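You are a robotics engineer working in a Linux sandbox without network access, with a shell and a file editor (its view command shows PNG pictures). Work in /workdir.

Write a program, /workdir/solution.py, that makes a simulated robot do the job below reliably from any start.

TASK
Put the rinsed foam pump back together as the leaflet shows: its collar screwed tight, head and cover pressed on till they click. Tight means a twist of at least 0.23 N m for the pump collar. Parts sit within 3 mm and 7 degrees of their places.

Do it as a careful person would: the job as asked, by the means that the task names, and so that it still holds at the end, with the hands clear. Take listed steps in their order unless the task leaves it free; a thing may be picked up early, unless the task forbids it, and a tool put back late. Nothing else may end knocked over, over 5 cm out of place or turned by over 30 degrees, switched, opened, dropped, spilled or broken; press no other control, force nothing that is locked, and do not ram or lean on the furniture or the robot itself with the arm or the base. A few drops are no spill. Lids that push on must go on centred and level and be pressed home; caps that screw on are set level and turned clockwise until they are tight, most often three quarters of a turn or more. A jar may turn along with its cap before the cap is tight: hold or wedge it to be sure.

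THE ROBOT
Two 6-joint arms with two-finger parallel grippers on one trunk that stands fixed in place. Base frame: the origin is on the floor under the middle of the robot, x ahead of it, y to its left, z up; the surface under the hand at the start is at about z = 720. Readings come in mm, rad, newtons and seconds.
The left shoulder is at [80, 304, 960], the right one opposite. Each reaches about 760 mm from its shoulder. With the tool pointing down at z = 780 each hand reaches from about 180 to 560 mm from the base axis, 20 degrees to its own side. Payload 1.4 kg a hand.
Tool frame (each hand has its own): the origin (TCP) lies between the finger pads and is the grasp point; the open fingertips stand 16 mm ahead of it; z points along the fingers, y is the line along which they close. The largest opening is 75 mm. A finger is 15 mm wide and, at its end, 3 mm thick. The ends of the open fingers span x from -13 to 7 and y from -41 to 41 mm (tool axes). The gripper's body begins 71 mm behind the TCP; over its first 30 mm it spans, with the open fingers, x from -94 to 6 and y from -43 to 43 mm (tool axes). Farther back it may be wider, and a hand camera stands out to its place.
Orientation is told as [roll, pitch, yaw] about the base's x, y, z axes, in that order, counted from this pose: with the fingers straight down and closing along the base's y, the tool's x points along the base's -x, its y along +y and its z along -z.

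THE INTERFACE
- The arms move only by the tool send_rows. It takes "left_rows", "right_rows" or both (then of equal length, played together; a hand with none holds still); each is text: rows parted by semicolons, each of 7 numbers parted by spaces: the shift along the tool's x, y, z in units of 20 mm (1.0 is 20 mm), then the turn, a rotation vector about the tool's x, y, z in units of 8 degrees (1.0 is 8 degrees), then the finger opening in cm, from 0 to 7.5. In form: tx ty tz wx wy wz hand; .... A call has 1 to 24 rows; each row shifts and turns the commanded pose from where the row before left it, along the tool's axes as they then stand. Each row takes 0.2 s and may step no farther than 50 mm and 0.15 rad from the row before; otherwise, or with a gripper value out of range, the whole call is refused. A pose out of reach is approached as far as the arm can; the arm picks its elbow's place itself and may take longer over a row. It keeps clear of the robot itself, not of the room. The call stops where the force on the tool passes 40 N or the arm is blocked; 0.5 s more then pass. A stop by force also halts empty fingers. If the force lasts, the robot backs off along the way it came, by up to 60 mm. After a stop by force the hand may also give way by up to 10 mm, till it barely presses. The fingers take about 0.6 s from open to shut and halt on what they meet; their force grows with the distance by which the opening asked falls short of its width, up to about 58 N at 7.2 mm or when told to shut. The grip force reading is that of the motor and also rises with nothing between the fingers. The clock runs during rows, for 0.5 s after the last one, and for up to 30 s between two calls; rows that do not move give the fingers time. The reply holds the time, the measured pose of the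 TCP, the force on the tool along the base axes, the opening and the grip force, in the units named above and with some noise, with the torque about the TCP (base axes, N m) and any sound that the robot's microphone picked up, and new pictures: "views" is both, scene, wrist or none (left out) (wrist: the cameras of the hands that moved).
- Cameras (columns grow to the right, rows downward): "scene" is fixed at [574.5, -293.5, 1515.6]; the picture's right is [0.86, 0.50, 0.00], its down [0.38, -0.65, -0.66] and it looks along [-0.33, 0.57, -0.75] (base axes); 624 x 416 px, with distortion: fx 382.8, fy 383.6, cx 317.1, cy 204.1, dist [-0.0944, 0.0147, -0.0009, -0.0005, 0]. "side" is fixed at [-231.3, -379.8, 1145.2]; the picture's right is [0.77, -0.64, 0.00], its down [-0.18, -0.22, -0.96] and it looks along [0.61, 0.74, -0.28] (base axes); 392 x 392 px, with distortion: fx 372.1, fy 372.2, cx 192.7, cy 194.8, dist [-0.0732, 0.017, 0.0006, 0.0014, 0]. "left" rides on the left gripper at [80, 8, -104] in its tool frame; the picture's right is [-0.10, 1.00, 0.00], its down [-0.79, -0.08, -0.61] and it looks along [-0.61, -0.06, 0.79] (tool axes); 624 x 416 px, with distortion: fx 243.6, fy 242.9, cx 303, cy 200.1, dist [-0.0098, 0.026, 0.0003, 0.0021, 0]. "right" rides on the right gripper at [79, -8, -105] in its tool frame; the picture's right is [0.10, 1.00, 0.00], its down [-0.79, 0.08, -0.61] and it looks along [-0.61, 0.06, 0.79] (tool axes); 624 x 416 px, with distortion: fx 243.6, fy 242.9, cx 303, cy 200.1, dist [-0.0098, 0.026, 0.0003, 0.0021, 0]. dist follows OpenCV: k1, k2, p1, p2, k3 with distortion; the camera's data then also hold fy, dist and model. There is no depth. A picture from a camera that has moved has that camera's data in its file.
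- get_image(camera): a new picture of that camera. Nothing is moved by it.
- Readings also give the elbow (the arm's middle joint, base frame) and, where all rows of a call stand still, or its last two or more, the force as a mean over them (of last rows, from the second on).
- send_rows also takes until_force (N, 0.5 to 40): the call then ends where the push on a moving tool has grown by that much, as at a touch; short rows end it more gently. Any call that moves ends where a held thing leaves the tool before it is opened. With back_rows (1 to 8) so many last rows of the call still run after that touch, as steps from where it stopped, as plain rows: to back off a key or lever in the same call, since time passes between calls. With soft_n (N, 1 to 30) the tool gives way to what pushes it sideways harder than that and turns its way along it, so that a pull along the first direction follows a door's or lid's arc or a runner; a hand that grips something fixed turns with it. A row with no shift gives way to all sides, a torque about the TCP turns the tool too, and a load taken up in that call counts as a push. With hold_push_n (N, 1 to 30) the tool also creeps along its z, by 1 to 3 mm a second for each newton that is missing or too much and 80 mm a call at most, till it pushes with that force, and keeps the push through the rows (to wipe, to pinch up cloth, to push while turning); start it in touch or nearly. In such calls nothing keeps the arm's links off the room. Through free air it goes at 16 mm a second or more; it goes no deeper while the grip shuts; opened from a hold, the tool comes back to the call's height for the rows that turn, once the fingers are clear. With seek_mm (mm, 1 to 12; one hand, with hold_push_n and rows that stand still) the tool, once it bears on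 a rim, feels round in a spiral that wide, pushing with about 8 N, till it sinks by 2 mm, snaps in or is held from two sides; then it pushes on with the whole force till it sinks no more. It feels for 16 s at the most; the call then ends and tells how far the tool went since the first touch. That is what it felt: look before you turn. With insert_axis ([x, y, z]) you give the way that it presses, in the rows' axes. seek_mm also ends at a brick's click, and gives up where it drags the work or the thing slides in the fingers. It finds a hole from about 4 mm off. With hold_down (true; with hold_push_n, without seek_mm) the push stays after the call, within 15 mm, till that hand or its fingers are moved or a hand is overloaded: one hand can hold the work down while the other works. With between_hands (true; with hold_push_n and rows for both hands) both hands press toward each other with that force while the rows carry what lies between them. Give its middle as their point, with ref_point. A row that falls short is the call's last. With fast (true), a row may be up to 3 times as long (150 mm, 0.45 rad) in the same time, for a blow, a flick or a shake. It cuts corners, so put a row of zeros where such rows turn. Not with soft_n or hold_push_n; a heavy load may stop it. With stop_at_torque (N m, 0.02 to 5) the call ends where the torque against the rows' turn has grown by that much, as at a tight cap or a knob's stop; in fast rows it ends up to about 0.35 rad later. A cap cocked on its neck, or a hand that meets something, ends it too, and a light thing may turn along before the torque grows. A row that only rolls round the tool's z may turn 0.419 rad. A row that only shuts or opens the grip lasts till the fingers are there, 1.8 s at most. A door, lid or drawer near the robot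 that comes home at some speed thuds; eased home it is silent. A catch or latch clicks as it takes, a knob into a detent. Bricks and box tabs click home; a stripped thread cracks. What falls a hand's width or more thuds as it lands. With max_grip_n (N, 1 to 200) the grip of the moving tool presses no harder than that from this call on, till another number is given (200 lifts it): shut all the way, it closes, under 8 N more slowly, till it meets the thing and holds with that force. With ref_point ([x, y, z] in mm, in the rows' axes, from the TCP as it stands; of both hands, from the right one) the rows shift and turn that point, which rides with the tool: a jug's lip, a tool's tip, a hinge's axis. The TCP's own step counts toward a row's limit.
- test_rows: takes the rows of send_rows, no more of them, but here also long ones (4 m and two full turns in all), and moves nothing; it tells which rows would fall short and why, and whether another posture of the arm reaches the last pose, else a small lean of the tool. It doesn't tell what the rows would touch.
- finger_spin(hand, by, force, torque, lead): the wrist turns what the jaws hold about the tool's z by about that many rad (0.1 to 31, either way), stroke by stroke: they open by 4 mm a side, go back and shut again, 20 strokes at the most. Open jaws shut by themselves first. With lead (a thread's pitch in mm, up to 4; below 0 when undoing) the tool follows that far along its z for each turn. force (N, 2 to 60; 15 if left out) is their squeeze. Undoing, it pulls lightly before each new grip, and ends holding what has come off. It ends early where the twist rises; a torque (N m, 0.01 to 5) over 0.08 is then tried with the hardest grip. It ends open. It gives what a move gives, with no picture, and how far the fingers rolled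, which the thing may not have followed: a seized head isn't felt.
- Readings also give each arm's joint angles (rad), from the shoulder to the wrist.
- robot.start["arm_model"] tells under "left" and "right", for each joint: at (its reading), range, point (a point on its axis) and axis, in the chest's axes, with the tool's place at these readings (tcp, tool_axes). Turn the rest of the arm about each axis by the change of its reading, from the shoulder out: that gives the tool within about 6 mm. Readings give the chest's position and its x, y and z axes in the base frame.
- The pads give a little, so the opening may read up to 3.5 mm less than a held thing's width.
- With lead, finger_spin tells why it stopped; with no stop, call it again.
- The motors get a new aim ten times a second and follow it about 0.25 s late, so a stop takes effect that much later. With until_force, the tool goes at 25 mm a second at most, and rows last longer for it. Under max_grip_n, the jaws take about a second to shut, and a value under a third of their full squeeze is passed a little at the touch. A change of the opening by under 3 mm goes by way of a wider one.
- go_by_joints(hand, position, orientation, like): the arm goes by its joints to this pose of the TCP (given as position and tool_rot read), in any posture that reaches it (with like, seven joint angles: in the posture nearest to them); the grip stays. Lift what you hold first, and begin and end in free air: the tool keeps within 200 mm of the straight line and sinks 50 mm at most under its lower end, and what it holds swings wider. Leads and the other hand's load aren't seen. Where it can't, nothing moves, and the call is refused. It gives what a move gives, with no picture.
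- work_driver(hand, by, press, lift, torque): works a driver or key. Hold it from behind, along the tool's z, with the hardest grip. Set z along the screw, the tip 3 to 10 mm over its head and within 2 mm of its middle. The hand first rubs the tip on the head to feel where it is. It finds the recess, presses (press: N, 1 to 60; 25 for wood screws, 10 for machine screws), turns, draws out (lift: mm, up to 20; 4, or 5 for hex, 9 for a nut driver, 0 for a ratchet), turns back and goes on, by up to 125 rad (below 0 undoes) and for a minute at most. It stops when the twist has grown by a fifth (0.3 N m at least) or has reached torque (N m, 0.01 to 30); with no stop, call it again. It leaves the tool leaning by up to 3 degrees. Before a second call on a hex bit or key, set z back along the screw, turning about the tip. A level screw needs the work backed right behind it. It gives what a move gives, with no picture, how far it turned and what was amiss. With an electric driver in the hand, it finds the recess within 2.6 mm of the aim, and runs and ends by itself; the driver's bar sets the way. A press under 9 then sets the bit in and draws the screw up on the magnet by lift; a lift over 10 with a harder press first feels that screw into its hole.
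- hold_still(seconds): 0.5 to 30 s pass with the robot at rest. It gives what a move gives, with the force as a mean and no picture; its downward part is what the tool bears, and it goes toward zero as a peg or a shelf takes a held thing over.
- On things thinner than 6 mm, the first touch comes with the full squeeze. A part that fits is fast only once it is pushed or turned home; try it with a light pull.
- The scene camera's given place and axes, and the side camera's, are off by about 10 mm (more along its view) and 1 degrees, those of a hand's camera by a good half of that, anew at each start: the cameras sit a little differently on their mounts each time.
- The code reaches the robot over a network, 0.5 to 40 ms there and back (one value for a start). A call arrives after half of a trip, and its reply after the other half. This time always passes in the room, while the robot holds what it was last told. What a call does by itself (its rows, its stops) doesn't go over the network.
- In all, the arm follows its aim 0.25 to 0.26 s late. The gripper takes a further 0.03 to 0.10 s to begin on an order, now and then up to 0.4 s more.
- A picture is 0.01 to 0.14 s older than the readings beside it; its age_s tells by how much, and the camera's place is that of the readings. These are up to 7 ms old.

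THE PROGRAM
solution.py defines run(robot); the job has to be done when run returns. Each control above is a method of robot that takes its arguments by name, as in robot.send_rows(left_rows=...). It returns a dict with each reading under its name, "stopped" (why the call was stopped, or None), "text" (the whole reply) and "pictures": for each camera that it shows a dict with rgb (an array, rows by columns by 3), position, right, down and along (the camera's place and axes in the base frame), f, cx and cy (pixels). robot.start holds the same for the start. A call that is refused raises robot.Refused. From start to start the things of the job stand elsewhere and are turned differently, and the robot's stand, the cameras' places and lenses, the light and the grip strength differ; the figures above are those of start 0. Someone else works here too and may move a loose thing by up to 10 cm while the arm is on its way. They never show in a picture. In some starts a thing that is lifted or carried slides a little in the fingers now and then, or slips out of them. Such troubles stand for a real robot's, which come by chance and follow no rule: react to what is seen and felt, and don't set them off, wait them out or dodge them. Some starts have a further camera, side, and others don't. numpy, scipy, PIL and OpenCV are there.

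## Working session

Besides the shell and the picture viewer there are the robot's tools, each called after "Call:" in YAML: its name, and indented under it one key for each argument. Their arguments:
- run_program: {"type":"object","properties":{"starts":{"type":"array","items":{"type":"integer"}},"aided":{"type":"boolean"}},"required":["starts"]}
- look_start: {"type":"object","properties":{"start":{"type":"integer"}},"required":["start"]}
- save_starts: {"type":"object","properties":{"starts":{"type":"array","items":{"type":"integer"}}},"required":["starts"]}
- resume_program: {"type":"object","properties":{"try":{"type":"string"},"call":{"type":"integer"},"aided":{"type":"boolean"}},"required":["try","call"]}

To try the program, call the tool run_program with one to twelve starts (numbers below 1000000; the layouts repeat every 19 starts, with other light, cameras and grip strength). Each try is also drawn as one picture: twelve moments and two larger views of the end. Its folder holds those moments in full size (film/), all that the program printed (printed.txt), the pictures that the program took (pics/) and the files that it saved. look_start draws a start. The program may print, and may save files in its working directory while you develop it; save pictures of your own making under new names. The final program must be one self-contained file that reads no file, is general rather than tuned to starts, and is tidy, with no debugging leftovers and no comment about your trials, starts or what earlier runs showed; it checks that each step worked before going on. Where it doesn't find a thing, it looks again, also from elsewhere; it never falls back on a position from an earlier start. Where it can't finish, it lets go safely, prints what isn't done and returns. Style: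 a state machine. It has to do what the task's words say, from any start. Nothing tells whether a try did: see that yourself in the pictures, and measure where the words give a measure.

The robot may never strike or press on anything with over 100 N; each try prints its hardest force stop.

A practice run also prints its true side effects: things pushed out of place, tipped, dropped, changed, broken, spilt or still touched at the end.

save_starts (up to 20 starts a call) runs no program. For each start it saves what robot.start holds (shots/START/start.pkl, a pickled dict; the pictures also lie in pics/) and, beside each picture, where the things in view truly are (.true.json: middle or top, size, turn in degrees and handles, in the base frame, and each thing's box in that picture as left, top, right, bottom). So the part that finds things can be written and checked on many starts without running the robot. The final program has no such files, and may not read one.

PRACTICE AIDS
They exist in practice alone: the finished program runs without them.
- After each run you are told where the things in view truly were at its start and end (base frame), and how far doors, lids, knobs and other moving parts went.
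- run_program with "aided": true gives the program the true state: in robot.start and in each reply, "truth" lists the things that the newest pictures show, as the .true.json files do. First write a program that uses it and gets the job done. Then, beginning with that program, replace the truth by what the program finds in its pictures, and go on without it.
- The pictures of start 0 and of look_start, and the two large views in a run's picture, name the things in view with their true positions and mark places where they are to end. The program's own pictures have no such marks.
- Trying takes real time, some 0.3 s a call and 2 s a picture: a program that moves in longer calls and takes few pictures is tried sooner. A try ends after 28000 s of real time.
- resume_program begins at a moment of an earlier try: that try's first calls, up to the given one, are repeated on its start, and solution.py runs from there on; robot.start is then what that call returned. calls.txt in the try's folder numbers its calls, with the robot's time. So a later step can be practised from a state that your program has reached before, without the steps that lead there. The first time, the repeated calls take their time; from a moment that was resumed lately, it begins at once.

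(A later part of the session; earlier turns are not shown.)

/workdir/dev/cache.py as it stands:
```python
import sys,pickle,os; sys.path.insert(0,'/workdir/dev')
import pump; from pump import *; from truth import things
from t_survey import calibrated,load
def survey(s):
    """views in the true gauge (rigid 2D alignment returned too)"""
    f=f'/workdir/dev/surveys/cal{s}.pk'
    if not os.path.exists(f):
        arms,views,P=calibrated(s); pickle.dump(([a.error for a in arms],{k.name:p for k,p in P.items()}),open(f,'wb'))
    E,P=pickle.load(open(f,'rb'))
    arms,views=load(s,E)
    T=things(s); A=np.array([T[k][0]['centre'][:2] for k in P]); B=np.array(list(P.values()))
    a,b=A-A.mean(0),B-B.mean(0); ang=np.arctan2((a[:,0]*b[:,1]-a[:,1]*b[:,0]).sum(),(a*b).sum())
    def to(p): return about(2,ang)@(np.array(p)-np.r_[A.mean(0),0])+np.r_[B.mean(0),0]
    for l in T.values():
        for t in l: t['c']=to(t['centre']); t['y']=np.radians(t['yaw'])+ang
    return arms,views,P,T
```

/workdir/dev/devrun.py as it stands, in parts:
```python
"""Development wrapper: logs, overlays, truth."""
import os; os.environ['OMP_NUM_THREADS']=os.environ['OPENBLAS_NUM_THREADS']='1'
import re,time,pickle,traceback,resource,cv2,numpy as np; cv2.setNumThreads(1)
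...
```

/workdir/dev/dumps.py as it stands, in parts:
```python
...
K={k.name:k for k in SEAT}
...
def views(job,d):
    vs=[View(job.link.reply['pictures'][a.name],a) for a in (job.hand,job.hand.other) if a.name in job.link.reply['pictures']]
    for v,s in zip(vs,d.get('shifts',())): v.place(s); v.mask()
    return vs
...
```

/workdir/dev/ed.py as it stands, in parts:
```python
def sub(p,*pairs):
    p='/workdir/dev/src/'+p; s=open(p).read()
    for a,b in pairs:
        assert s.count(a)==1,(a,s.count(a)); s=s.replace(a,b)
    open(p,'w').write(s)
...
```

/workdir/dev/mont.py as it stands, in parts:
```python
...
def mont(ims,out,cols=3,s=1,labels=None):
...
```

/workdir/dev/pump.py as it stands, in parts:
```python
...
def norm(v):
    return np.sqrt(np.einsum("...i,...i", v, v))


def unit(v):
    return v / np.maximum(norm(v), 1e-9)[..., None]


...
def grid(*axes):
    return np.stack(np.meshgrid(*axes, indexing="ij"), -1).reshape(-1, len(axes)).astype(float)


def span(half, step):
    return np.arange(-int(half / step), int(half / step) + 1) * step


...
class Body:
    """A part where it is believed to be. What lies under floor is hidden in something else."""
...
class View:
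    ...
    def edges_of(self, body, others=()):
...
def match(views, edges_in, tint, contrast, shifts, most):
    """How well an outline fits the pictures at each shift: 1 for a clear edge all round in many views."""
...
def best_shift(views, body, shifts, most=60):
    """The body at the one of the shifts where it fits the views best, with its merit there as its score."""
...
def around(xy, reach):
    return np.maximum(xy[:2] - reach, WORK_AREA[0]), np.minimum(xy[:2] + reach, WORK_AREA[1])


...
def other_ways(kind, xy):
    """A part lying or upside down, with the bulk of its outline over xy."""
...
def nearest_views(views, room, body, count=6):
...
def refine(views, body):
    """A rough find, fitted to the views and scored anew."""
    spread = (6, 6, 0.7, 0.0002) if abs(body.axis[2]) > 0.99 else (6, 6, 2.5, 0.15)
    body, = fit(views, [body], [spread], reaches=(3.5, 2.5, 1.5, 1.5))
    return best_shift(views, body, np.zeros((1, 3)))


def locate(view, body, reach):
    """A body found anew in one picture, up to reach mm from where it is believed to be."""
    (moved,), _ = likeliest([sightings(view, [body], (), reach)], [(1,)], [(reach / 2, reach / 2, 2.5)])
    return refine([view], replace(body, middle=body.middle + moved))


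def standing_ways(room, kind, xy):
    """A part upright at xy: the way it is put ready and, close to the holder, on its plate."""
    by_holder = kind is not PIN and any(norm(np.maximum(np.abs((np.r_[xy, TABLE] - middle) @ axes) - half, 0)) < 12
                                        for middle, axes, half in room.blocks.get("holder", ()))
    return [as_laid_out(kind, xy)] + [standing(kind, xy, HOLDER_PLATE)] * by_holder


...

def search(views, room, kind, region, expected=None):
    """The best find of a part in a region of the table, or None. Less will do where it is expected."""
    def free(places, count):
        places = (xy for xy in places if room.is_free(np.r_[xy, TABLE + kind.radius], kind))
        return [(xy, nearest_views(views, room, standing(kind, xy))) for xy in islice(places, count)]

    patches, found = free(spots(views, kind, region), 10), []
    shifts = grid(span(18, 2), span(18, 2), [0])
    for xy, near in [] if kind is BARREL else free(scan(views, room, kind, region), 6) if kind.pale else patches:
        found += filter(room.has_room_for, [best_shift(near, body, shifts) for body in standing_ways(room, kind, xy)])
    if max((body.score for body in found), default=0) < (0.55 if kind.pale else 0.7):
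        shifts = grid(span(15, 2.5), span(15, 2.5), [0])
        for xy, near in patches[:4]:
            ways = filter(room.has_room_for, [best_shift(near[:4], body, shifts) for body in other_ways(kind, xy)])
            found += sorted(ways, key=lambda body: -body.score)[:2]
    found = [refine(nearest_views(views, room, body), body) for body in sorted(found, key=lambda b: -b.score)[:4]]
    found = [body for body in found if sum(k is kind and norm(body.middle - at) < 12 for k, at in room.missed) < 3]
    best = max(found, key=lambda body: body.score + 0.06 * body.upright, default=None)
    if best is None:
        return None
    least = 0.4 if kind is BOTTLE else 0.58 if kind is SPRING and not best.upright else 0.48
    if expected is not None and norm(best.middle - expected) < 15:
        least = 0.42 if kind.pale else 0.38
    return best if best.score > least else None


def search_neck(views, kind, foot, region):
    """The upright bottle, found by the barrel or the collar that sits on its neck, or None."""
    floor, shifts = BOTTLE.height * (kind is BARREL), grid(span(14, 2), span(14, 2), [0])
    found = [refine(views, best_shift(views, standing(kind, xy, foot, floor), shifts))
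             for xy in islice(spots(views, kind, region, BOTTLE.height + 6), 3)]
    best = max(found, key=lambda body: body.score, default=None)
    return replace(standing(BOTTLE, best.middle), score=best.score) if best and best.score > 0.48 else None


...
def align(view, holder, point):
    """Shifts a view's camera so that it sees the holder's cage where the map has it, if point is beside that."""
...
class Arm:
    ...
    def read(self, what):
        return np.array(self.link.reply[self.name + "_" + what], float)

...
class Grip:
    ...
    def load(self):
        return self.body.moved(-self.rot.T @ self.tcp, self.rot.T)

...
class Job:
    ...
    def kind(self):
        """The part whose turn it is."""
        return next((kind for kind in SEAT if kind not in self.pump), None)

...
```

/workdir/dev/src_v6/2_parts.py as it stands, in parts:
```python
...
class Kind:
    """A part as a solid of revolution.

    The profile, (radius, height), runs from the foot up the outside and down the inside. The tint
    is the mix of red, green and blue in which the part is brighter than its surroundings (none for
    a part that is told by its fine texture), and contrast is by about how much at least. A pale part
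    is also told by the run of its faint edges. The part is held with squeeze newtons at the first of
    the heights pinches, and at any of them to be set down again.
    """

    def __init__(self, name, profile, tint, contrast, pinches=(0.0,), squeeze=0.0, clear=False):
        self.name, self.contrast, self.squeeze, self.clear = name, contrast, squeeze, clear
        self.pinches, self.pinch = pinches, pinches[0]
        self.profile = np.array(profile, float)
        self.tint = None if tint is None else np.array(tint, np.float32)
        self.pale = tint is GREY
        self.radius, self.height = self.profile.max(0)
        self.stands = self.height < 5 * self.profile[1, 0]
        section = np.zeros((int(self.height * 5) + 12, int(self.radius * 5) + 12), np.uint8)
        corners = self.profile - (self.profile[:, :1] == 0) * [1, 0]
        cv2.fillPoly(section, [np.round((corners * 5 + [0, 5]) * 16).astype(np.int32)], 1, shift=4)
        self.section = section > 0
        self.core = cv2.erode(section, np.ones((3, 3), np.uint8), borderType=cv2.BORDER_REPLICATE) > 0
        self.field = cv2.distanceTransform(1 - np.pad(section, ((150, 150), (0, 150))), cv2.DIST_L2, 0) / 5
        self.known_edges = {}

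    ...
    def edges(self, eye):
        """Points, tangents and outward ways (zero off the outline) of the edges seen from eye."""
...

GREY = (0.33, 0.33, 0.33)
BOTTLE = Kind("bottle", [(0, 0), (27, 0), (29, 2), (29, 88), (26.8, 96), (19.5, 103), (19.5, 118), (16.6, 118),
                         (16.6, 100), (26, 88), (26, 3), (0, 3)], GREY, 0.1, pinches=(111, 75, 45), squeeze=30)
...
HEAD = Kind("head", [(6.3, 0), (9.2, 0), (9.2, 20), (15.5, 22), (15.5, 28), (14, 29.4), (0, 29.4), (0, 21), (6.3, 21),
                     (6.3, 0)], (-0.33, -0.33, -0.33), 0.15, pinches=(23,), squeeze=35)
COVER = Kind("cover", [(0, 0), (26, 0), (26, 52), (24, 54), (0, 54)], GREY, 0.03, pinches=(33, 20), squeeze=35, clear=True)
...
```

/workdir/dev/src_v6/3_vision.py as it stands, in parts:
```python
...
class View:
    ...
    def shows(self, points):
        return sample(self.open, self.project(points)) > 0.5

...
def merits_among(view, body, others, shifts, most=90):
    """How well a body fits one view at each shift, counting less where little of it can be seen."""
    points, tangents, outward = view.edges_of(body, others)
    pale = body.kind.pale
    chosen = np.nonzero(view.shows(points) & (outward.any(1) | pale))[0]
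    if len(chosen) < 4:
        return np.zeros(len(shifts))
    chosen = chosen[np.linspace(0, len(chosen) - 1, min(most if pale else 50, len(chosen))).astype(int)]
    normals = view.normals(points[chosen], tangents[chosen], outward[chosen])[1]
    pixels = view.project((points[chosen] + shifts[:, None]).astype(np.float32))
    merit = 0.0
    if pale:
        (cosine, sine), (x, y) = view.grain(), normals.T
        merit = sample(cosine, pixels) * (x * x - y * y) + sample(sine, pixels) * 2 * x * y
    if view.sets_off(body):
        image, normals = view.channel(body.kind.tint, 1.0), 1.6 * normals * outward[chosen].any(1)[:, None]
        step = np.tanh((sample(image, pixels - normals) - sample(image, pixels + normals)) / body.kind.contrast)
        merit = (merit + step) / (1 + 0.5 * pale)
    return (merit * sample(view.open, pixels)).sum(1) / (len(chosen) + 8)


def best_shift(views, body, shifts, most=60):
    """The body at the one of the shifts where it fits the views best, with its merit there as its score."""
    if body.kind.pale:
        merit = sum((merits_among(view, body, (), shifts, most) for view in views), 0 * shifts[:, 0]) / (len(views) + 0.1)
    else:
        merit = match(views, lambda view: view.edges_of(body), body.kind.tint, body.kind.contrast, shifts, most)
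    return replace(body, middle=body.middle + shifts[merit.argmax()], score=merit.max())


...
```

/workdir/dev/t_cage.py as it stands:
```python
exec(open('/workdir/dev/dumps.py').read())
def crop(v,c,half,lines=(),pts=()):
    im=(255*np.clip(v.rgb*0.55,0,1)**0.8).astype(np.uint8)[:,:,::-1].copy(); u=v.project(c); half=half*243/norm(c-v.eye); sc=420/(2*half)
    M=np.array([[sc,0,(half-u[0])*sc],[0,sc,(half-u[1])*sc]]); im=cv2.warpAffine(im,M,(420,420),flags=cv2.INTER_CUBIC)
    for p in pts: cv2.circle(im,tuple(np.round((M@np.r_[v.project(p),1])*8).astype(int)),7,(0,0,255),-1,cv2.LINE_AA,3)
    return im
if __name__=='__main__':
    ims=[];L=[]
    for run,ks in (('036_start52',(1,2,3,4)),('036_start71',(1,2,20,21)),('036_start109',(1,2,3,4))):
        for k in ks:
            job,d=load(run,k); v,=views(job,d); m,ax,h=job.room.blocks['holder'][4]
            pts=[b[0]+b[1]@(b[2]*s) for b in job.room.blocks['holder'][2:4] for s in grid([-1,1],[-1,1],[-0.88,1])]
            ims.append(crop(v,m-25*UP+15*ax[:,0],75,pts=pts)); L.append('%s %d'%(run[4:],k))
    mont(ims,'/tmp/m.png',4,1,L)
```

```bash
cd /workdir/dev; cp pump.py pump_old.py; cat > e1.py <<'EOF'
from ed import *
sub('4_room.py',
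('''def standing_ways(room''','''def reconcile(views, body):
    """A find fitted to each view by itself, since their cameras may be some mm apart from where they seem."""
    each = [locate(view, body, 9) for view in views]
    return Body(body.kind, np.mean([seen.middle for seen in each], 0), unit(sum(seen.axis for seen in each)),
                body.floor, np.mean([seen.score for seen in each]))


def standing_ways(room'''),
('''            ways = filter(room.has_room_for, [best_shift(near[:4], body, shifts) for body in other_ways(kind, xy)])
            found += sorted(ways, key=lambda body: -body.score)[:2]
    found = [refine(nearest_views(views, room, body), body) for body in sorted(found, key=lambda b: -b.score)[:4]]
    found = [body for body in found if sum(k is kind and norm(body.middle - at) < 12 for k, at in room.missed) < 3]
    best = max(found, key=lambda body: body.score + 0.06 * body.upright, default=None)
    if best is None:
        return None
''','''            found += filter(room.has_room_for, [best_shift(near[:4], body, shifts) for body in other_ways(kind, xy)])
    found = [body for body in found if sum(k is kind and norm(body.middle - at) < 12 for k, at in room.missed) < 3]
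    found.sort(key=lambda body: body.score)
    found = found[-3:] + list({round(body.axis[2], 2): body for body in found[:-3]}.values())
    best, merit = None, -np.inf
    for body in found:
        near = nearest_views(views, room, body)
        body = refine(near, body)
        apart = reconcile(near, body) if len(views) == len(near) == 2 else body
        if apart.score + 0.06 * body.upright > merit:
            best, merit = max(body, apart, key=lambda body: body.score), apart.score + 0.06 * body.upright
    if best is None:
        return None
'''))
EOF
python3 e1.py; sh build.sh
cat > t_study.py <<'EOF'
import os; os.environ['OMP_NUM_THREADS']=os.environ['OPENBLAS_NUM_THREADS']='1'
from t_cage import *
import re,time,pump_old
src=open('pump_old.py').read(); i=src.index('def search(views'); ns=dict(vars(pump)); exec(src[i:src.index('def search_neck')],ns); old=ns['search']
def cases():
    for f in sorted(glob.glob('/workdir/runs/03[4-9]_*/log.txt')+glob.glob('/workdir/runs/04*/log.txt')):
        run=f.split('/')[-2]; kind=None; L=open(f).read().split('\n')
        for n,l in enumerate(L):
            m=re.match(r'  (\d+) study\(2\) (None|\[([^\]]*)\])',l)
            if m:
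                nxt=[x for x in L[n:] if re.match(r'[A-Z_]+ \w+ call',x)]; prv=[x for x in L[:n] if re.match(r'[A-Z_]+ \w+ call',x)]
                name='bottle' if prv[-1].startswith('FIND_PUMP') else nxt[0].split()[1] if nxt else None
                if name in K and m[3]: yield run,int(m[1]),name,np.array(m[3].split(),float)
def f(b,T): return 'None' if b is None else 's%.2f t%.0f %s%s'%(b.score,np.degrees(np.arccos(b.axis[2])),(b.middle-T['centre']).round(0),' WRONG' if abs(np.degrees(np.arccos(b.axis[2]))-T['tilt'])>25 or norm(b.middle-T['centre'])>32 else '')
for n,(run,k,name,at) in enumerate(cases()):
    if n%2!=int(sys.argv[1]): continue
    vs=[]
    try:
        for j in (k-1,k): job,d=load(run,j); vs+=views(job,d)[:1]
    except Exception as e: continue
    T=d['T'].get(name); kind=K[name]
    if not T: continue
    for v in vs: align(v,job.room.blocks['holder'],at)
    t=time.time(); a=old(vs,job.room,kind,around(at,40+kind.height/2),at); t1=time.time(); b=search(vs,job.room,kind,around(at,40+kind.height/2),at)
    print(run,k,name,'T',T['tilt'],'|',f(a,T),'|',f(b,T),'| %.0f %.0f'%(t1-t,time.time()-t1),flush=True)
EOF
(python3 t_study.py 0 > /tmp/a.txt 2>&1 & python3 t_study.py 1 > /tmp/b.txt 2>&1; wait); cat /tmp/a.txt /tmp/b.txt | sed 's/  */ /g' | sort -k3,3 -k1,1 > /tmp/c.txt; wc -l /tmp/c.txt; grep -v ' barrel ' /tmp/c.txt | cut -c4-120; grep ' barrel ' /tmp/c.txt | grep 'WRONG\|None' | cut -c4-120
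```

```text
172 /tmp/c.txt
_start10 12 bottle T 0 | s0.80 t0 [-7. -4. -0.] | s0.80 t0 [-7. -4. -0.] | 1 1
_start10 16 bottle T 0 | s0.81 t0 [-7. -6. -0.] | s0.81 t0 [-7. -6. -0.] | 1 1
_start10 20 bottle T 0 | s0.81 t0 [-7. -4. -0.] | s0.77 t0 [-8. -4. 1.] | 1 1
_start10 24 bottle T 0 | s0.81 t0 [-7. -3. -0.] | s0.81 t0 [-7. -3. -0.] | 1 1
_start10 28 bottle T 0 | s0.77 t0 [-7. -4. -0.] | s0.77 t0 [-7. -4. -0.] | 1 1
_start10 32 bottle T 0 | s0.81 t0 [-7. -5. -0.] | s0.77 t0 [-8. -5. 1.] | 1 1
_start10 36 bottle T 0 | s0.80 t0 [-7. -5. -0.] | s0.77 t0 [-8. -5. 1.] | 1 1
_start10 4 bottle T 0 | s0.81 t0 [-7. -5. -0.] | s0.81 t0 [-7. -5. -0.] | 1 1
_start10 8 bottle T 0 | s0.81 t0 [-7. -5. -0.] | s0.77 t0 [-8. -5. 1.] | 1 1
_start19 5 bottle T 0 | s0.72 t0 [12. -2. 0.] | s0.68 t0 [11. -2. 1.] | 1 1
_start22 5 bottle T 0 | s0.73 t0 [-2. -3. 1.] | s0.69 t0 [-3. -3. 2.] | 1 1
_start5 29 collar T 0 | s0.69 t0 [-18. -6. -2.] | s0.69 t0 [-18. -6. -2.] | 9 7
_start26 79 collar T 180 | s0.71 t88 [-1. -9. 10.] WRONG | s0.72 t180 [ -8. -12. 3.] | 8 7
_start26 81 collar T 180 | s0.70 t105 [-2. -6. 7.] WRONG | s0.72 t180 [ -7. -10. 2.] | 7 6
_start26 86 collar T 180 | s0.77 t180 [-2. -9. 1.] | s0.70 t180 [-2. -9. 0.] | 6 7
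_start26 91 collar T 90 | s0.69 t87 [-2. -8. -1.] | s0.69 t87 [-2. -8. -1.] | 6 7
_start0 58 cover T 0 | s0.54 t180 [ 2. -16. 3.] WRONG | s0.62 t0 [ 3. -17. 5.] | 4 3
_start0 60 cover T 0 | s0.51 t180 [ 3. -15. 2.] WRONG | s0.62 t0 [ 3. -16. 5.] | 3 3
_start9 65 cover T 0 | s0.61 t0 [17. 5. 2.] | s0.65 t0 [17. 4. 1.] | 3 4
_start22 94 cover T 0 | s0.53 t0 [-5. -4. -1.] | s0.61 t0 [-4. -5. -1.] | 3 3
_start24 106 head T 74 | s0.55 t75 [-14. -4. -2.] | s0.55 t75 [-14. -4. -2.] | 2 3
_start24 108 head T 74 | s0.58 t75 [-14. -4. -1.] | s0.58 t75 [-14. -4. -2.] | 3 3
_start24 53 head T 0 | s0.53 t63 [-12. -1. -1.] WRONG | s0.60 t0 [-14. -2. -2.] | 4 3
_start24 55 head T 0 | s0.54 t72 [-12. 1. -2.] WRONG | s0.59 t0 [-14. -2. -2.] | 4 3
_start24 61 head T 74 | s0.43 t71 [-17. -12. 2.] | s0.41 t0 [-15. -5. 0.] WRONG | 3 3
_start24 63 head T 74 | s0.43 t76 [-19. -12. 1.] | s0.43 t76 [-19. -12. 1.] | 3 3
_start24 76 head T 74 | s0.41 t78 [-18. -13. 0.] | None | 3 3
_start24 78 head T 74 | s0.40 t75 [-17. -12. 1.] | s0.40 t74 [-17. -13. 1.] | 2 3
_start24 83 head T 74 | s0.42 t65 [-16. -13. 0.] | s0.42 t65 [-16. -13. 0.] | 2 3
_start24 85 head T 74 | s0.39 t74 [-16. -12. 1.] | s0.39 t74 [-16. -12. 1.] | 2 3
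_start24 90 head T 74 | None | s0.40 t79 [-14. -12. 1.] | 2 3
_start24 95 head T 74 | None | s0.43 t78 [-12. -7. -0.] | 3 3
_start4 47 mesh T 90 | s0.56 t92 [-4. -4. 2.] | s0.74 t95 [-5. -1. 1.] | 4 4
_start4 49 mesh T 90 | s0.80 t95 [-6. 3. 2.] | s0.79 t75 [-5. 4. -0.] | 4 4
_start4 54 mesh T 90 | s0.78 t91 [-2. 3. -1.] | s0.78 t91 [-2. 3. -1.] | 3 3
_start6 53 mesh T 90 | s0.80 t88 [20. -9. 0.] | s0.80 t88 [20. -9. 0.] | 5 5
_start6 55 mesh T 90 | s0.82 t92 [20. -9. 2.] | s0.82 t92 [20. -9. 2.] | 5 5
_start22 53 mesh T 90 | s0.72 t90 [-2. -6. -2.] | s0.72 t87 [-2. -6. -2.] | 5 6
_start22 55 mesh T 90 | s0.75 t89 [-2. -6. -2.] | s0.75 t89 [-2. -6. -2.] | 3 5
_start22 73 mesh T 90 | s0.69 t85 [-4. -4. -0.] | s0.68 t90 [-5. -4. -1.] | 5 5
_start22 77 mesh T 90 | s0.70 t88 [-3. -5. 0.] | s0.71 t90 [-4. -5. -1.] | 4 4
_start22 79 mesh T 90 | s0.78 t90 [-4. -5. -1.] | s0.77 t90 [-3. -6. -1.] | 5 4
_start26 108 mesh T 0 | s0.75 t0 [ 3. -4. -0.] | s0.75 t0 [ 3. -4. -0.] | 0 1
_start20 25 pin T 10 | s0.79 t0 [-7. 9. -0.] | s0.79 t0 [-7. 9. -0.] | 1 1
_start26 18 pin T 81 | s0.83 t82 [ 1. -8. 2.] | s0.83 t82 [ 1. -8. 2.] | 5 4
_start26 20 pin T 81 | s0.75 t82 [ 2. -6. -2.] | s0.76 t83 [ 2. -6. -2.] | 5 4
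_start26 25 pin T 85 | s0.84 t85 [ 0. -9. 1.] | s0.84 t85 [ 0. -9. 1.] | 4 4
_start14 55 piston T 0 | s0.58 t0 [11. -7. 0.] | s0.62 t0 [11. -6. -1.] | 3 3
_start16 27 piston T 0 | s0.80 t0 [-14. 0. 1.] | s0.80 t0 [-14. -0. 1.] | 1 1
_start22 31 piston T 0 | s0.58 t0 [-3. -2. 1.] | s0.61 t0 [-5. -3. -1.] | 3 2
_start26 69 piston T 0 | s0.56 t0 [ 2. -7. 0.] | s0.67 t0 [-1. -8. -0.] | 2 2
_start109 2 spring T 0 | s0.57 t0 [ 7. -6. 0.] | s0.57 t0 [ 7. -6. 0.] | 2 2
_start14 2 spring T 0 | s0.68 t0 [ 9. -7. 0.] | s0.68 t0 [ 8. -6. -0.] | 3 2
_start33 13 spring T 0 | s0.72 t0 [ 8. -6. -0.] | s0.72 t0 [ 8. -6. -0.] | 1 0
_start33 15 spring T 0 | s0.69 t0 [ 8. -6. -0.] | s0.69 t0 [ 8. -6. -0.] | 2 2
_start33 2 spring T 0 | s0.72 t0 [ 9. -7. 0.] | s0.64 t0 [ 8. -7. 0.] | 2 2
_start33 28 spring T 0 | s0.69 t0 [12. -5. -0.] | s0.69 t0 [12. -5. -0.] | 1 1
_start52 2 spring T 0 | s0.80 t0 [ 9. -10. -0.] | s0.80 t0 [ 9. -10. -0.] | 1 1
_start52 6 spring T 0 | s0.72 t0 [ 8. -12. 0.] | s0.72 t0 [ 8. -12. 0.] | 1 1
_start71 17 spring T 0 | s0.66 t0 [ 6. -7. -0.] | s0.66 t0 [ 6. -7. -0.] | 2 2
_start71 19 spring T 0 | s0.64 t0 [ 6. -7. 0.] | s0.63 t0 [ 6. -7. 0.] | 0 1
_start90 18 spring T 0 | s0.70 t0 [10. -5. 0.] | s0.70 t0 [10. -5. 0.] | 1 1
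_start90 20 spring T 0 | s0.77 t0 [10. -4. 0.] | s0.77 t0 [10. -4. 0.] | 0 1
_start90 7 spring T 0 | s0.71 t0 [10. -3. 0.] | s0.71 t0 [10. -3. 0.] | 1 0
_start90 9 spring T 0 | s0.71 t0 [10. -4. 0.] | s0.71 t0 [10. -4. 0.] | 1 1
_start109 2 spring T 0 | s0.61 t0 [ 7. -6. -0.] | s0.61 t0 [ 7. -6. -0.] | 2 2
_start14 2 spring T 0 | s0.58 t0 [ 9. -8. -0.] | s0.58 t0 [ 9. -8. -0.] | 2 2
_start14 22 spring T 0 | s0.56 t0 [ 8. -8. -0.] | s0.49 t0 [ 8. -10. 1.] | 2 2
_start14 24 spring T 0 | s0.64 t0 [ 8. -8. 0.] | s0.64 t0 [ 8. -8. -0.] | 2 2
_start14 29 spring T 0 | s0.51 t0 [ 9. -8. 0.] | s0.51 t0 [ 9. -8. 0.] | 2 2
_start14 31 spring T 0 | s0.61 t0 [ 9. -6. -0.] | s0.61 t0 [ 9. -6. -0.] | 2 2
_start14 36 spring T 0 | s0.57 t0 [ 8. -6. -0.] | s0.57 t0 [ 8. -6. -0.] | 2 2
_start14 38 spring T 0 | s0.60 t0 [ 9. -7. 0.] | s0.60 t0 [ 9. -7. 0.] | 2 2
_start14 43 spring T 0 | s0.51 t0 [ 8. -8. -0.] | s0.51 t0 [ 8. -8. -0.] | 2 2
_start14 45 spring T 0 | s0.61 t0 [ 8. 1. -0.] | s0.60 t0 [ 11. -10. 0.] | 2 2
_start14 7 spring T 0 | s0.53 t0 [ 9. -10. 0.] | s0.54 t0 [ 8. -7. 0.] | 2 2
_start14 9 spring T 0 | s0.67 t0 [ 8. -5. -0.] | s0.67 t0 [ 8. -6. -0.] | 2 2
_start33 11 spring T 0 | s0.55 t0 [ 9. 3. -0.] | s0.55 t0 [ 9. 3. -0.] | 1 1
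_start33 13 spring T 0 | s0.57 t0 [ 9. -7. 0.] | s0.57 t0 [ 9. -7. 0.] | 2 1
_start33 2 spring T 0 | s0.57 t0 [ 9. -6. -0.] | s0.57 t0 [ 9. -6. -0.] | 2 1
_start33 20 spring T 0 | s0.76 t0 [10. -7. -0.] | s0.72 t0 [ 9. -8. 0.] | 1 1
_start33 22 spring T 0 | s0.73 t0 [ 9. -7. -0.] | s0.73 t0 [ 9. -7. -0.] | 1 1
_start33 29 spring T 0 | s0.71 t0 [ 9. -7. -0.] | s0.71 t0 [ 9. -7. -0.] | 2 2
_start33 31 spring T 0 | s0.75 t0 [ 9. -6. -0.] | s0.75 t0 [ 9. -6. -0.] | 1 1
_start33 36 spring T 0 | s0.72 t0 [ 9. -7. -0.] | s0.72 t0 [ 9. -7. -0.] | 2 2
_start33 38 spring T 0 | s0.74 t0 [ 9. -6. 0.] | s0.74 t0 [ 9. -6. 0.] | 0 1
_start33 55 spring T 0 | s0.73 t0 [10. -7. -0.] | s0.73 t0 [10. -7. -0.] | 1 1
_start33 57 spring T 0 | s0.75 t0 [ 9. -7. -0.] | s0.75 t0 [ 9. -7. -0.] | 1 1
_start52 13 spring T 0 | s0.72 t0 [ 8. -8. -0.] | s0.72 t0 [ 8. -8. -0.] | 1 0
_start52 15 spring T 0 | s0.72 t0 [ 8. -8. -0.] | s0.72 t0 [ 8. -8. -0.] | 0 1
_start52 2 spring T 0 | s0.79 t0 [ 8. -8. 0.] | s0.79 t0 [ 8. -8. 0.] | 1 1
_start52 20 spring T 0 | s0.73 t0 [ 8. -8. 0.] | s0.73 t0 [ 8. -8. 0.] | 0 0
_start52 22 spring T 0 | s0.75 t0 [ 9. -8. -0.] | s0.75 t0 [ 9. -8. -0.] | 1 1
_start52 27 spring T 0 | s0.74 t0 [ 8. -7. 0.] | s0.74 t0 [ 8. -7. 0.] | 1 1
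_start52 29 spring T 0 | s0.71 t0 [ 9. -8. 0.] | s0.71 t0 [ 9. -8. 0.] | 1 1
_start52 36 spring T 0 | s0.75 t0 [ 9. -8. -0.] | s0.75 t0 [ 9. -8. -0.] | 0 1
_start52 38 spring T 0 | s0.75 t0 [ 8. -8. 0.] | s0.75 t0 [ 8. -8. 0.] | 0 1
_start52 6 spring T 0 | s0.60 t0 [ 9. -8. -0.] | s0.60 t0 [ 9. -8. -0.] | 1 2
_start52 8 spring T 0 | s0.74 t0 [ 9. -8. 0.] | s0.74 t0 [ 9. -8. 0.] | 0 1
_start71 5 spring T 0 | s0.57 t0 [ 8. -7. 0.] | s0.57 t0 [ 8. -7. 0.] | 1 1
_start71 7 spring T 0 | s0.60 t0 [ 9. -6. 0.] | s0.60 t0 [ 9. -6. 0.] | 2 2
_start90 2 spring T 0 | s0.79 t0 [ 8. -6. 0.] | s0.79 t0 [ 8. -6. 0.] | 0 1
_start90 20 spring T 0 | s0.75 t0 [ 8. -7. 0.] | s0.75 t0 [ 8. -7. 0.] | 0 1
_start90 22 spring T 0 | s0.75 t0 [ 8. -6. -0.] | s0.75 t0 [ 8. -6. -0.] | 0 1
_start90 30 spring T 0 | s0.73 t0 [ 8. -7. -0.] | s0.73 t0 [ 8. -7. -0.] | 0 1
_start90 32 spring T 0 | s0.78 t0 [ 8. -6. 0.] | s0.78 t0 [ 8. -6. 0.] | 0 0
_start90 41 spring T 0 | s0.66 t0 [ 8. -6. 0.] | s0.66 t0 [ 8. -6. 0.] | 1 1
_start90 43 spring T 0 | s0.73 t0 [ 8. -7. -0.] | s0.73 t0 [ 8. -7. -0.] | 0 1
_start90 54 spring T 0 | s0.70 t0 [ 8. -7. 0.] | s0.70 t0 [ 8. -7. 0.] | 1 2
_start90 56 spring T 0 | s0.76 t0 [ 8. -6. 0.] | s0.76 t0 [ 8. -6. 0.] | 0 1
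_start90 7 spring T 0 | s0.60 t0 [4. 4. 0.] | s0.60 t0 [4. 4. 0.] | 2 2
_start90 9 spring T 0 | s0.73 t0 [ 7. -5. -0.] | s0.73 t0 [ 7. -5. -0.] | 1 1
_start14 14 spring T 0 | s0.51 t0 [ 9. -8. 0.] | s0.56 t0 [ 7. -3. -0.] | 2 2
_start14 18 spring T 0 | s0.64 t0 [ 7. -5. 0.] | s0.57 t0 [ 8. -1. -5.] | 2 2
_start14 25 spring T 90 | s0.75 t88 [ 9. -8. 2.] | s0.75 t88 [ 9. -8. 2.] | 2 2
_start14 27 spring T 90 | s0.78 t84 [ 9. -5. 2.] | s0.76 t90 [ 8. -6. 0.] | 2 2
_start14 31 spring T 90 | s0.71 t97 [ 6. -9. 1.] | s0.70 t93 [10. -8. 2.] | 2 2
_start14 35 spring T 90 | s0.78 t90 [ 8. -7. 1.] | s0.73 t78 [11. -7. 0.] | 2 2
_start14 40 spring T 90 | s0.79 t85 [ 5. -8. 2.] | s0.79 t95 [ 5. -8. 2.] | 2 3
_start10 100 spring T 99 | s0.62 t93 [-5. -1. -2.] | s0.61 t88 [-6. -1. -2.] | 3 4
_start10 124 spring T 99 | s0.61 t89 [-5. -1. -2.] | s0.61 t91 [-4. -1. -2.] | 3 3
_start10 34 spring T 99 | s0.61 t94 [-4. -1. -1.] | s0.57 t93 [-6. -1. -1.] | 3 3
_start10 58 spring T 99 | s0.59 t93 [-4. -1. -1.] | s0.58 t87 [-4. -1. -1.] | 3 3
_start19 21 spring T 0 | s0.71 t0 [ 8. -8. 0.] | s0.71 t0 [ 8. -8. 0.] | 1 1
_start29 14 spring T 99 | s0.63 t83 [-3. 1. -1.] | s0.59 t87 [-2. -1. 0.] | 2 3
_start29 17 spring T 99 | s0.57 t87 [-3. 3. -3.] | s0.62 t94 [-2. -1. -0.] | 2 2
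_start29 19 spring T 99 | s0.60 t82 [-1. 1. -0.] | s0.59 t92 [-2. -1. -0.] | 2 2
_start29 24 spring T 90 | s0.68 t90 [-1. -1. 2.] | s0.68 t89 [-1. -1. 2.] | 2 2
```

```bash
cd /workdir/dev; cat > t_v.py <<'EOF'
from t_cage import *
ims=[];L=[]
for ks in ((60,61),(75,76),(94,95),(105,106),(64,65),(109,110)):
    vs=[]
    for k in ks: job,d=load('040_start24',k); vs+=views(job,d)[:1]; T=d['T']['head']
    c=np.array(T['centre'],float)+[-12,-4,0]; job.room.parts.pop(HEAD,None)
    for v,k in zip(vs,ks):
        b=max((best_shift([v],b,grid(span(15,1.5),span(15,1.5),[0])) for b in other_ways(HEAD,c[:2])),key=lambda b:b.score); b=refine([v],b)
        p,_,o=v.edges_of(b)
        ims.append(crop(v,c,36,pts=p[o.any(1)])); L.append('%d s%.2f h%.0f %s'%(k,b.score,np.degrees(np.arctan2(b.axis[1],b.axis[0])),(b.middle-c).round(0)))
print(T)
mont(ims,'/tmp/m.png',4,0.7,L)
EOF
python3 t_v.py
```

```text
{'name': 'pump head', 'centre': [421.0, 115.0, 733.0], 'size': [31.0, 36.0, 29.0], 'yaw': -67.0, 'tilt': 74, 'foot_top_z': [711.0, 755.0]}
```

View /tmp/m.png

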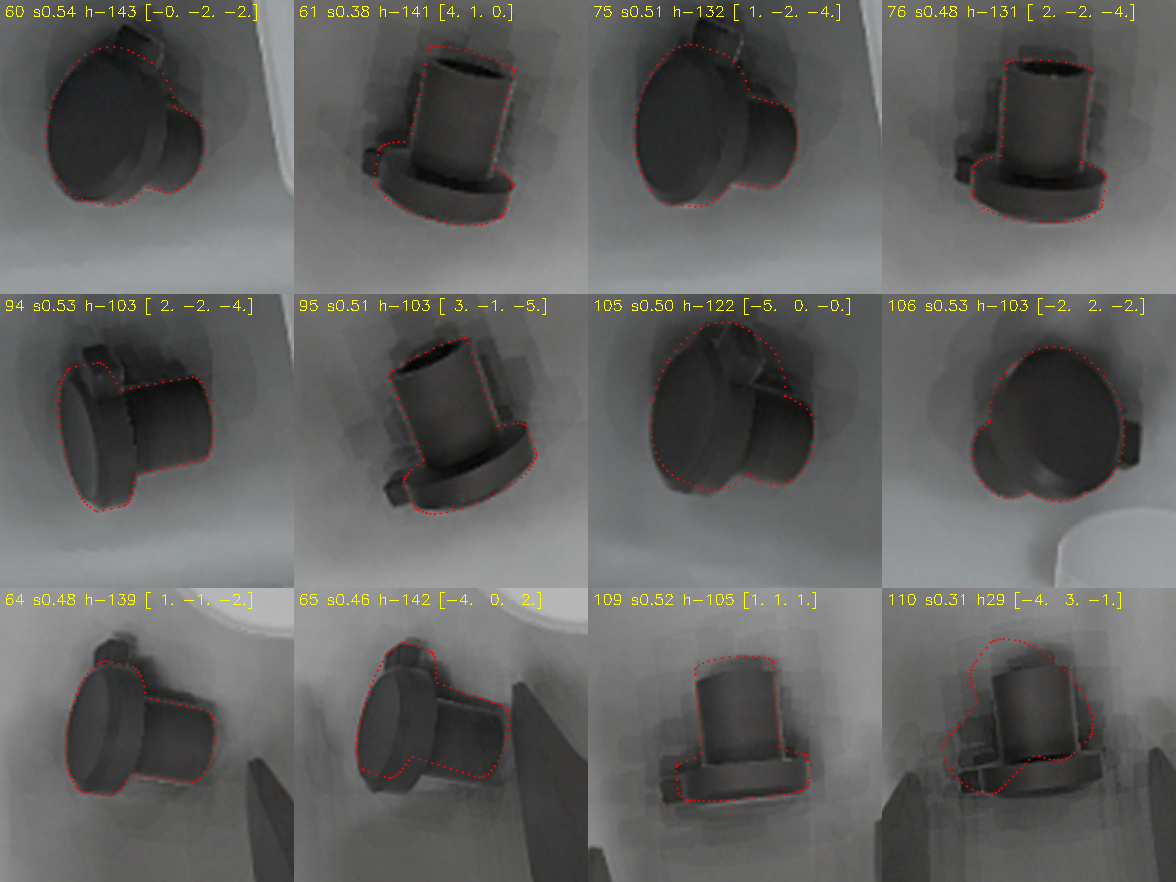

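```bash
cd /workdir/dev; cat > e1.py <<'EOF'
from ed import *
sub('2_parts.py',('''        self.pale = tint is GREY
''','''        self.pale, self.faint = tint is GREY, tint in (GREY, BLACK)
'''),
('''GREY = (0.33, 0.33, 0.33)
''','''GREY, BLACK = (0.33, 0.33, 0.33), (-0.33, -0.33, -0.33)
'''),
('''(6.3, 0)], (-0.33, -0.33, -0.33), 0.15''','''(6.3, 0)], BLACK, 0.15'''),
('''A pale part
    is also told by the run of its faint edges. The part''','''A pale or
    black part is also told by the run of its faint edges. The part'''))
sub('3_vision.py',('''    pale = body.kind.pale
    chosen = np.nonzero(view.shows(points) & (outward.any(1) | pale))[0]''','''    faint = body.kind.faint
    chosen = np.nonzero(view.shows(points) & (outward.any(1) | faint))[0]'''),
('''min(most if pale else 50''','''min(most if faint else 50'''),
('''    if pale:
        (cosine''','''    if faint:
        (cosine'''),
('''(1 + 0.5 * pale)''','''(1 + 0.5 * faint)'''),
('''    if body.kind.pale:
        merit = sum''','''    if body.kind.faint:
        merit = sum'''))
EOF
python3 e1.py; sh build.sh; python3 t_v.py
cat > t_head.py <<'EOF'
import os; os.environ['OMP_NUM_THREADS']=os.environ['OPENBLAS_NUM_THREADS']='1'
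from t_cage import *
for ks in ((52,53),(54,55),(60,61),(62,63),(75,76),(77,78),(82,83),(89,90),(91,92),(94,95),(96,97),(99,100),(105,106)):
    vs=[]
    for k in ks: job,d=load('040_start24',k); vs+=views(job,d)[:1]; T=d['T']['head']
    c=np.array(T['centre'],float)+[-12,-4,0]; job.room.parts.pop(HEAD,None); o=[]
    for faint in (False,True):
        HEAD.faint=faint; b=search(vs,job.room,HEAD,around(c,55),c)
        o.append('None' if b is None else 's%.2f t%.0f h%.0f %s'%(b.score,np.degrees(np.arccos(b.axis[2])),np.degrees(np.arctan2(b.axis[1],b.axis[0])),(b.middle-c).round(0)))
    print(ks,T['tilt'],T['yaw'],o)
for f in sorted(glob.glob('/workdir/runs/03[489]*/ov/*pick_head.jpg')+glob.glob('/workdir/runs/040*/ov/*pick_head.jpg')):
    run=f.split('/')[-3]; k=int(f.split('/')[-1][:3]); job,d=load(run,k); v=views(job,d)[0]; o=[]
    if 'was' not in d or 'head' not in d['T']: continue
    for faint in (False,True):
        HEAD.faint=faint; b=locate(v,d['was'],16); o.append('s%.2f %s'%(b.score,(b.middle-d['T']['head']['centre']).round(0)))
    print(run[4:],k,d['T']['head']['tilt'],*o)
EOF
python3 t_head.py | sed 's/  */ /g'
```

```text
{'name': 'pump head', 'centre': [421.0, 115.0, 733.0], 'size': [31.0, 36.0, 29.0], 'yaw': -67.0, 'tilt': 74, 'foot_top_z': [711.0, 755.0]}
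(52, 53) 0 65.0 ['s0.60 t0 h-102 [-2. 2. -2.]', 's0.57 t0 h-102 [-2. 2. -2.]']
(54, 55) 0 65.0 ['s0.59 t0 h-119 [-2. 2. -2.]', 's0.56 t0 h114 [-3. 2. -2.]']
(60, 61) 74 -70.0 ['s0.42 t74 h147 [-6. -8. 2.]', 's0.56 t73 h-139 [ 2. -3. -5.]']
(62, 63) 74 -70.0 ['s0.47 t75 h-146 [ 1. -0. -2.]', 's0.54 t76 h-143 [ 3. -1. -3.]']
(75, 76) 74 -62.0 ['s0.40 t74 h147 [-5. -8. 1.]', 's0.56 t72 h-131 [ 2. -2. -5.]']
(77, 78) 74 -62.0 ['None', 's0.57 t73 h-131 [ 1. -3. -5.]']
(82, 83) 74 -87.0 ['s0.42 t71 h162 [-4. -8. 1.]', 's0.56 t73 h-125 [ 2. -2. -6.]']
(89, 90) 74 -67.0 ['s0.41 t75 h154 [-2. -7. 1.]', 's0.51 t73 h-104 [ 2. -3. -6.]']
(91, 92) 74 -67.0 ['s0.40 t77 h162 [-3. -7. 2.]', 's0.49 t71 h-105 [ 1. 1. -1.]']
(94, 95) 74 -67.0 ['s0.43 t78 h161 [-1. -3. 1.]', 's0.55 t73 h-103 [ 2. -2. -6.]']
(96, 97) 74 -67.0 ['None', 's0.54 t73 h-104 [ 2. -1. -6.]']
(99, 100) 74 -67.0 ['s0.40 t77 h160 [-2. -7. 1.]', 's0.47 t71 h-107 [ 3. -0. -4.]']
(105, 106) 74 -67.0 ['s0.55 t75 h-105 [-2. 0. -2.]', 's0.50 t74 h-104 [-1. 1. -3.]']
start0 49 0 s0.48 [ 9. -8. -0.] s0.40 [ 9. -8. 0.]
start0 50 0 s0.45 [11. -9. -0.] s0.41 [11. -9. -0.]
start1 44 0 s0.53 [-7. -1. 2.] s0.52 [-7. -1. 2.]
start1 45 0 s0.57 [-5. -2. 2.] s0.49 [-6. -2. 2.]
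start2 52 0 s0.51 [-5. -4. 1.] s0.49 [-4. -4. 1.]
start2 53 0 s0.51 [-3. -3. 1.] s0.46 [-2. -3. 1.]
start3 54 0 s0.62 [-6. -5. 1.] s0.56 [-6. -5. 1.]
start3 55 0 s0.54 [-5. -4. -0.] s0.47 [-5. -4. -0.]
start5 48 0 s0.63 [-18. -5. -1.] s0.58 [-18. -5. -0.]
start5 49 0 s0.57 [-18. -5. -1.] s0.51 [-18. -5. -1.]
start7 45 0 s0.54 [ 1. -8. -0.] s0.53 [ 0. -8. 0.]
start7 46 0 s0.49 [ 1. -9. -1.] s0.49 [ 1. -9. -1.]
start11 44 0 s0.43 [-2. 2. 2.] s0.43 [-2. 2. 2.]
start11 45 0 s0.50 [-2. 1. 2.] s0.47 [-2. 1. 1.]
start14 81 0 s0.54 [11. -4. -1.] s0.59 [11. -4. -1.]
start14 82 0 s0.44 [13. -5. -1.] s0.53 [13. -5. -1.]
start4 60 0 s0.40 [-1. 2. -0.] s0.45 [-1. 2. -0.]
start4 61 0 s0.45 [-1. 3. -1.] s0.56 [-1. 3. -1.]
start4 62 0 s0.37 [ 1. 3. -0.] s0.46 [ 1. 4. -0.]
start8 52 0 s0.46 [ 5. -5. 2.] s0.47 [ 5. -5. 2.]
start8 53 0 s0.51 [ 8. -7. 1.] s0.48 [ 8. -7. 1.]
start9 52 0 s0.45 [16. -3. 1.] s0.46 [16. -3. 1.]
start9 53 0 s0.40 [17. -3. 1.] s0.39 [17. -3. 1.]
start12 49 0 s0.64 [ 3. 4. -1.] s0.64 [ 3. 4. -1.]
start12 50 0 s0.72 [0. 6. 0.] s0.63 [ 0. 6. -0.]
start12 51 0 s0.72 [1. 6. 1.] s0.65 [1. 6. 1.]
start13 106 0 s0.56 [ 1. -5. 1.] s0.56 [ 1. -5. 1.]
start13 107 0 s0.52 [ 1. -6. 0.] s0.60 [ 1. -6. 0.]
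start16 51 0 s0.64 [-17. -1. 2.] s0.60 [-17. -1. 1.]
start16 52 0 s0.68 [-17. -0. 1.] s0.72 [-17. -0. 1.]
start17 44 0 s0.38 [-8. 18. -2.] s0.51 [-8. 18. -2.]
start17 45 0 s0.36 [-8. 20. -2.] s0.46 [-9. 17. -2.]
start18 44 0 s0.61 [-5. -4. 2.] s0.66 [-5. -4. 2.]
start18 45 0 s0.72 [-3. -4. 1.] s0.72 [-3. -4. 1.]
start18 46 0 s0.73 [-3. -4. 1.] s0.74 [-3. -4. 1.]
start18 48 0 s0.44 [-0. 1. -1.] s0.47 [-0. 1. -1.]
start18 49 0 s0.45 [-1. 1. -1.] s0.52 [-1. 1. -1.]
start6 61 0 s0.60 [ 16. -12. 1.] s0.59 [ 16. -12. 1.]
start6 62 0 s0.56 [ 18. -11. 1.] s0.54 [ 18. -11. 1.]
start22 85 0 s0.53 [-6. -5. 1.] s0.54 [-6. -5. 1.]
start22 86 0 s0.52 [-6. -5. 1.] s0.55 [-6. -5. 1.]
start24 48 0 s0.46 [-16. -3. -1.] s0.49 [-16. -4. -1.]
start24 49 0 s0.50 [-16. -2. -2.] s0.52 [-16. -2. -2.]
start24 50 0 s0.46 [-16. -3. -3.] s0.50 [-16. -3. -3.]
start24 56 0 s0.32 [-18. -1. -0.] s0.21 [-19. -1. -1.]
start24 57 0 s0.34 [-17. -0. -0.] s0.23 [-17. -0. -0.]
start24 58 0 s0.24 [-17. -0. 1.] s0.24 [-19. 3. 4.]
start24 64 74 s0.33 [-20. -13. 0.] s0.17 [ -7. -10. 3.]
start24 65 74 s0.30 [-20. -14. -0.] s0.21 [-20. -14. -0.]
start24 79 74 s0.36 [-18. -14. -1.] s0.30 [-10. -9. 5.]
start24 80 74 s0.26 [-18. -13. -2.] s0.20 [-19. -14. -2.]
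start24 86 74 s0.33 [-20. -13. 3.] s0.29 [-7. -7. 3.]
start24 87 74 s0.32 [-20. -13. 5.] s0.20 [-18. -14. 2.]
start24 109 74 s0.53 [-11. -3. -0.] s0.41 [-11. -6. -5.]
start24 110 74 s0.32 [-10. -2. -1.] s0.43 [-11. -5. -3.]
start26 114 0 s0.51 [ 1. -5. -0.] s0.55 [ 1. -5. -0.]
start26 115 0 s0.49 [ 2. -6. -0.] s0.46 [ 2. -6. -0.]
start29 57 0 s0.61 [-1. -2. -2.] s0.53 [-1. -2. -2.]
start29 58 0 s0.59 [-2. -4. -2.] s0.57 [-1. -4. -3.]
```

View /tmp/m.png

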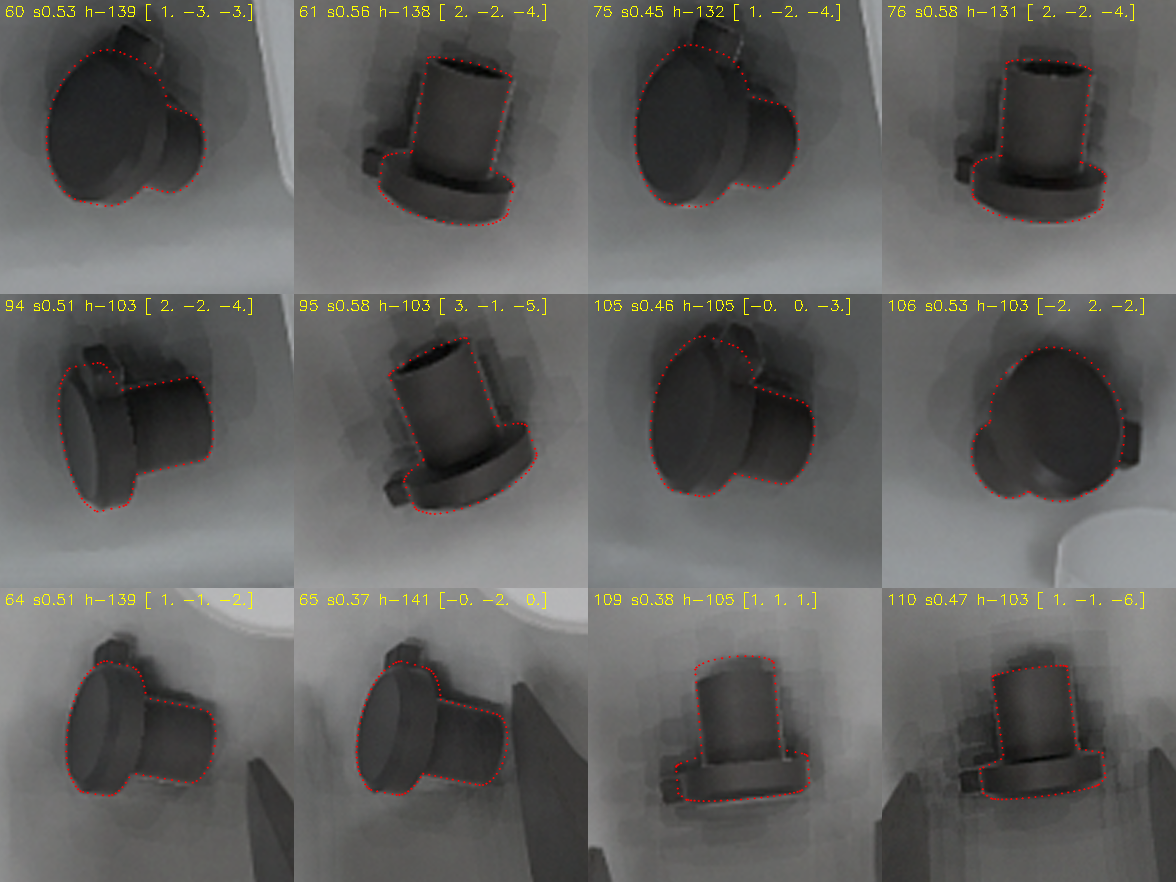

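```bash
cd /workdir/dev; cat t_pale.py; ls; sed -n 1,40p t_top.py
```

```text
from cache import *; import time
np.set_printoptions(suppress=True,linewidth=220,precision=1)
K={k.name:k for k in SEAT}
import re
src=open('/workdir/dev/pump.py').read(); f=src[src.index('def search('):src.index('def outline_of')].replace('best.score > least','True'); exec(f,pump.__dict__)
for s in map(int,sys.argv[1:]):
    arms,views,P,T=survey(s); room=arms[0].room; blocks,parts=pickle.load(open(f'surveys/map{s}.pk','rb')); room.blocks=blocks; o=''
    for k in (PIN,PISTON,COLLAR,MESH): room.parts[k]=as_laid_out(k,P[k.name])
    for kind in (BOTTLE,BARREL,HEAD,COVER):
        if not kind.pale: room.parts[kind]=Body(kind,*parts[kind.name]); continue
        t=time.time(); b=pump.search(views,room,kind,WORK_AREA); tr=T[kind.name][0]; t=time.time()-t
        room.parts[HOUSING]=standing(HOUSING,tr['c']); c=pump.search(views,room,kind,WORK_AREA); del room.parts[HOUSING]
        room.parts[kind]=b
        o+=' | %s %.2f e%.1f a%.0f t%.0f  false %.2f z%.1f %s'%(kind.name[:3],b.score,norm(b.middle-tr['c']),np.degrees(np.arccos(min(1,b.axis[2]))),t,c.score,c.axis[2],min(T,key=lambda n:min(norm((x['c']-c.middle)[:2]) for x in T[n])))
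    print(s,o,flush=True)
E.pkl
__pycache__
arm.py
base.py
both.sh
build.sh
cache.py
crop.py
devrun.py
drops.py
dumps.py
e1.py
ed.py
errfit.py
errfit2.py
errs.pkl
errs.py
exp_hold.py
final.py
fing.pkl
fingers.py
lg.sh
logrobot.py
mont.py
ov.py
phys.py
pics.py
pump.py
pump_old.py
reach.py
show.py
src
src_v1
src_v2
src_v3
src_v4
src_v5
src_v6
surveys
t1.py
t_al.py
t_body.py
t_body2.py
t_cage.py
t_cmp.py
t_dry.py
t_fine.py
t_fine2.py
t_fine3.py
t_grip.py
t_head.py
t_hold.py
t_loc.py
t_look.py
t_mem.py
t_neck.py
t_ortho.py
t_pale.py
t_pick.py
t_plan.py
t_scene.py
t_spr.py
t_spr2.py
t_study.py
t_survey.py
t_top.py
t_v.py
truth.py
vis.py
from t_plan import *
def setup(s):
    S=pickle.load(open(f'surveys/{s}.pkl','rb')); E,P=pickle.load(open(f'surveys/cal{s}.pk','rb')); blocks,parts=pickle.load(open(f'surveys/map{s}.pk','rb'))
    rb=Fake(S[0]); rb.w={}; job=Job(rb); room=job.room; room.blocks=blocks
    for a,e in zip(job.arms,E): a.error=e
    room.parts={k:Body(k,*parts[k.name]) for k in SEAT}
    if s==14: _,_,_,T=survey(s); room.parts[SPRING]=Body(SPRING,T['spring'][0]['c'],UP)
    return job
def top(room,label):
    g=grid(np.arange(700,100,-2.),np.arange(600,-250,-2.)); im=np.zeros((len(g),3),np.uint8)+40
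    for z,c in ((723,(90,90,90)),(732,(150,150,150)),(750,(120,200,120)),(790,(80,160,255)),(845,(80,80,255))):
        im[room.distance(np.c_[g,np.full(len(g),z)],('table',))<1.5]=c
    im=im.reshape(300,-1,3).copy()
    for k,b in room.parts.items(): cv2.putText(im,k.name[:3],(int((600-b.middle[1])/2)+4,int((700-b.middle[0])/2)),0,0.35,(255,255,255))
    cv2.putText(im,str(label),(4,16),0,0.6,(0,255,255)); return im
if __name__=='__main__':
    from mont import mont
    mont([top(setup(s).room,s) for s in map(int,sys.argv[1:])],'/tmp/top.png',4)
```

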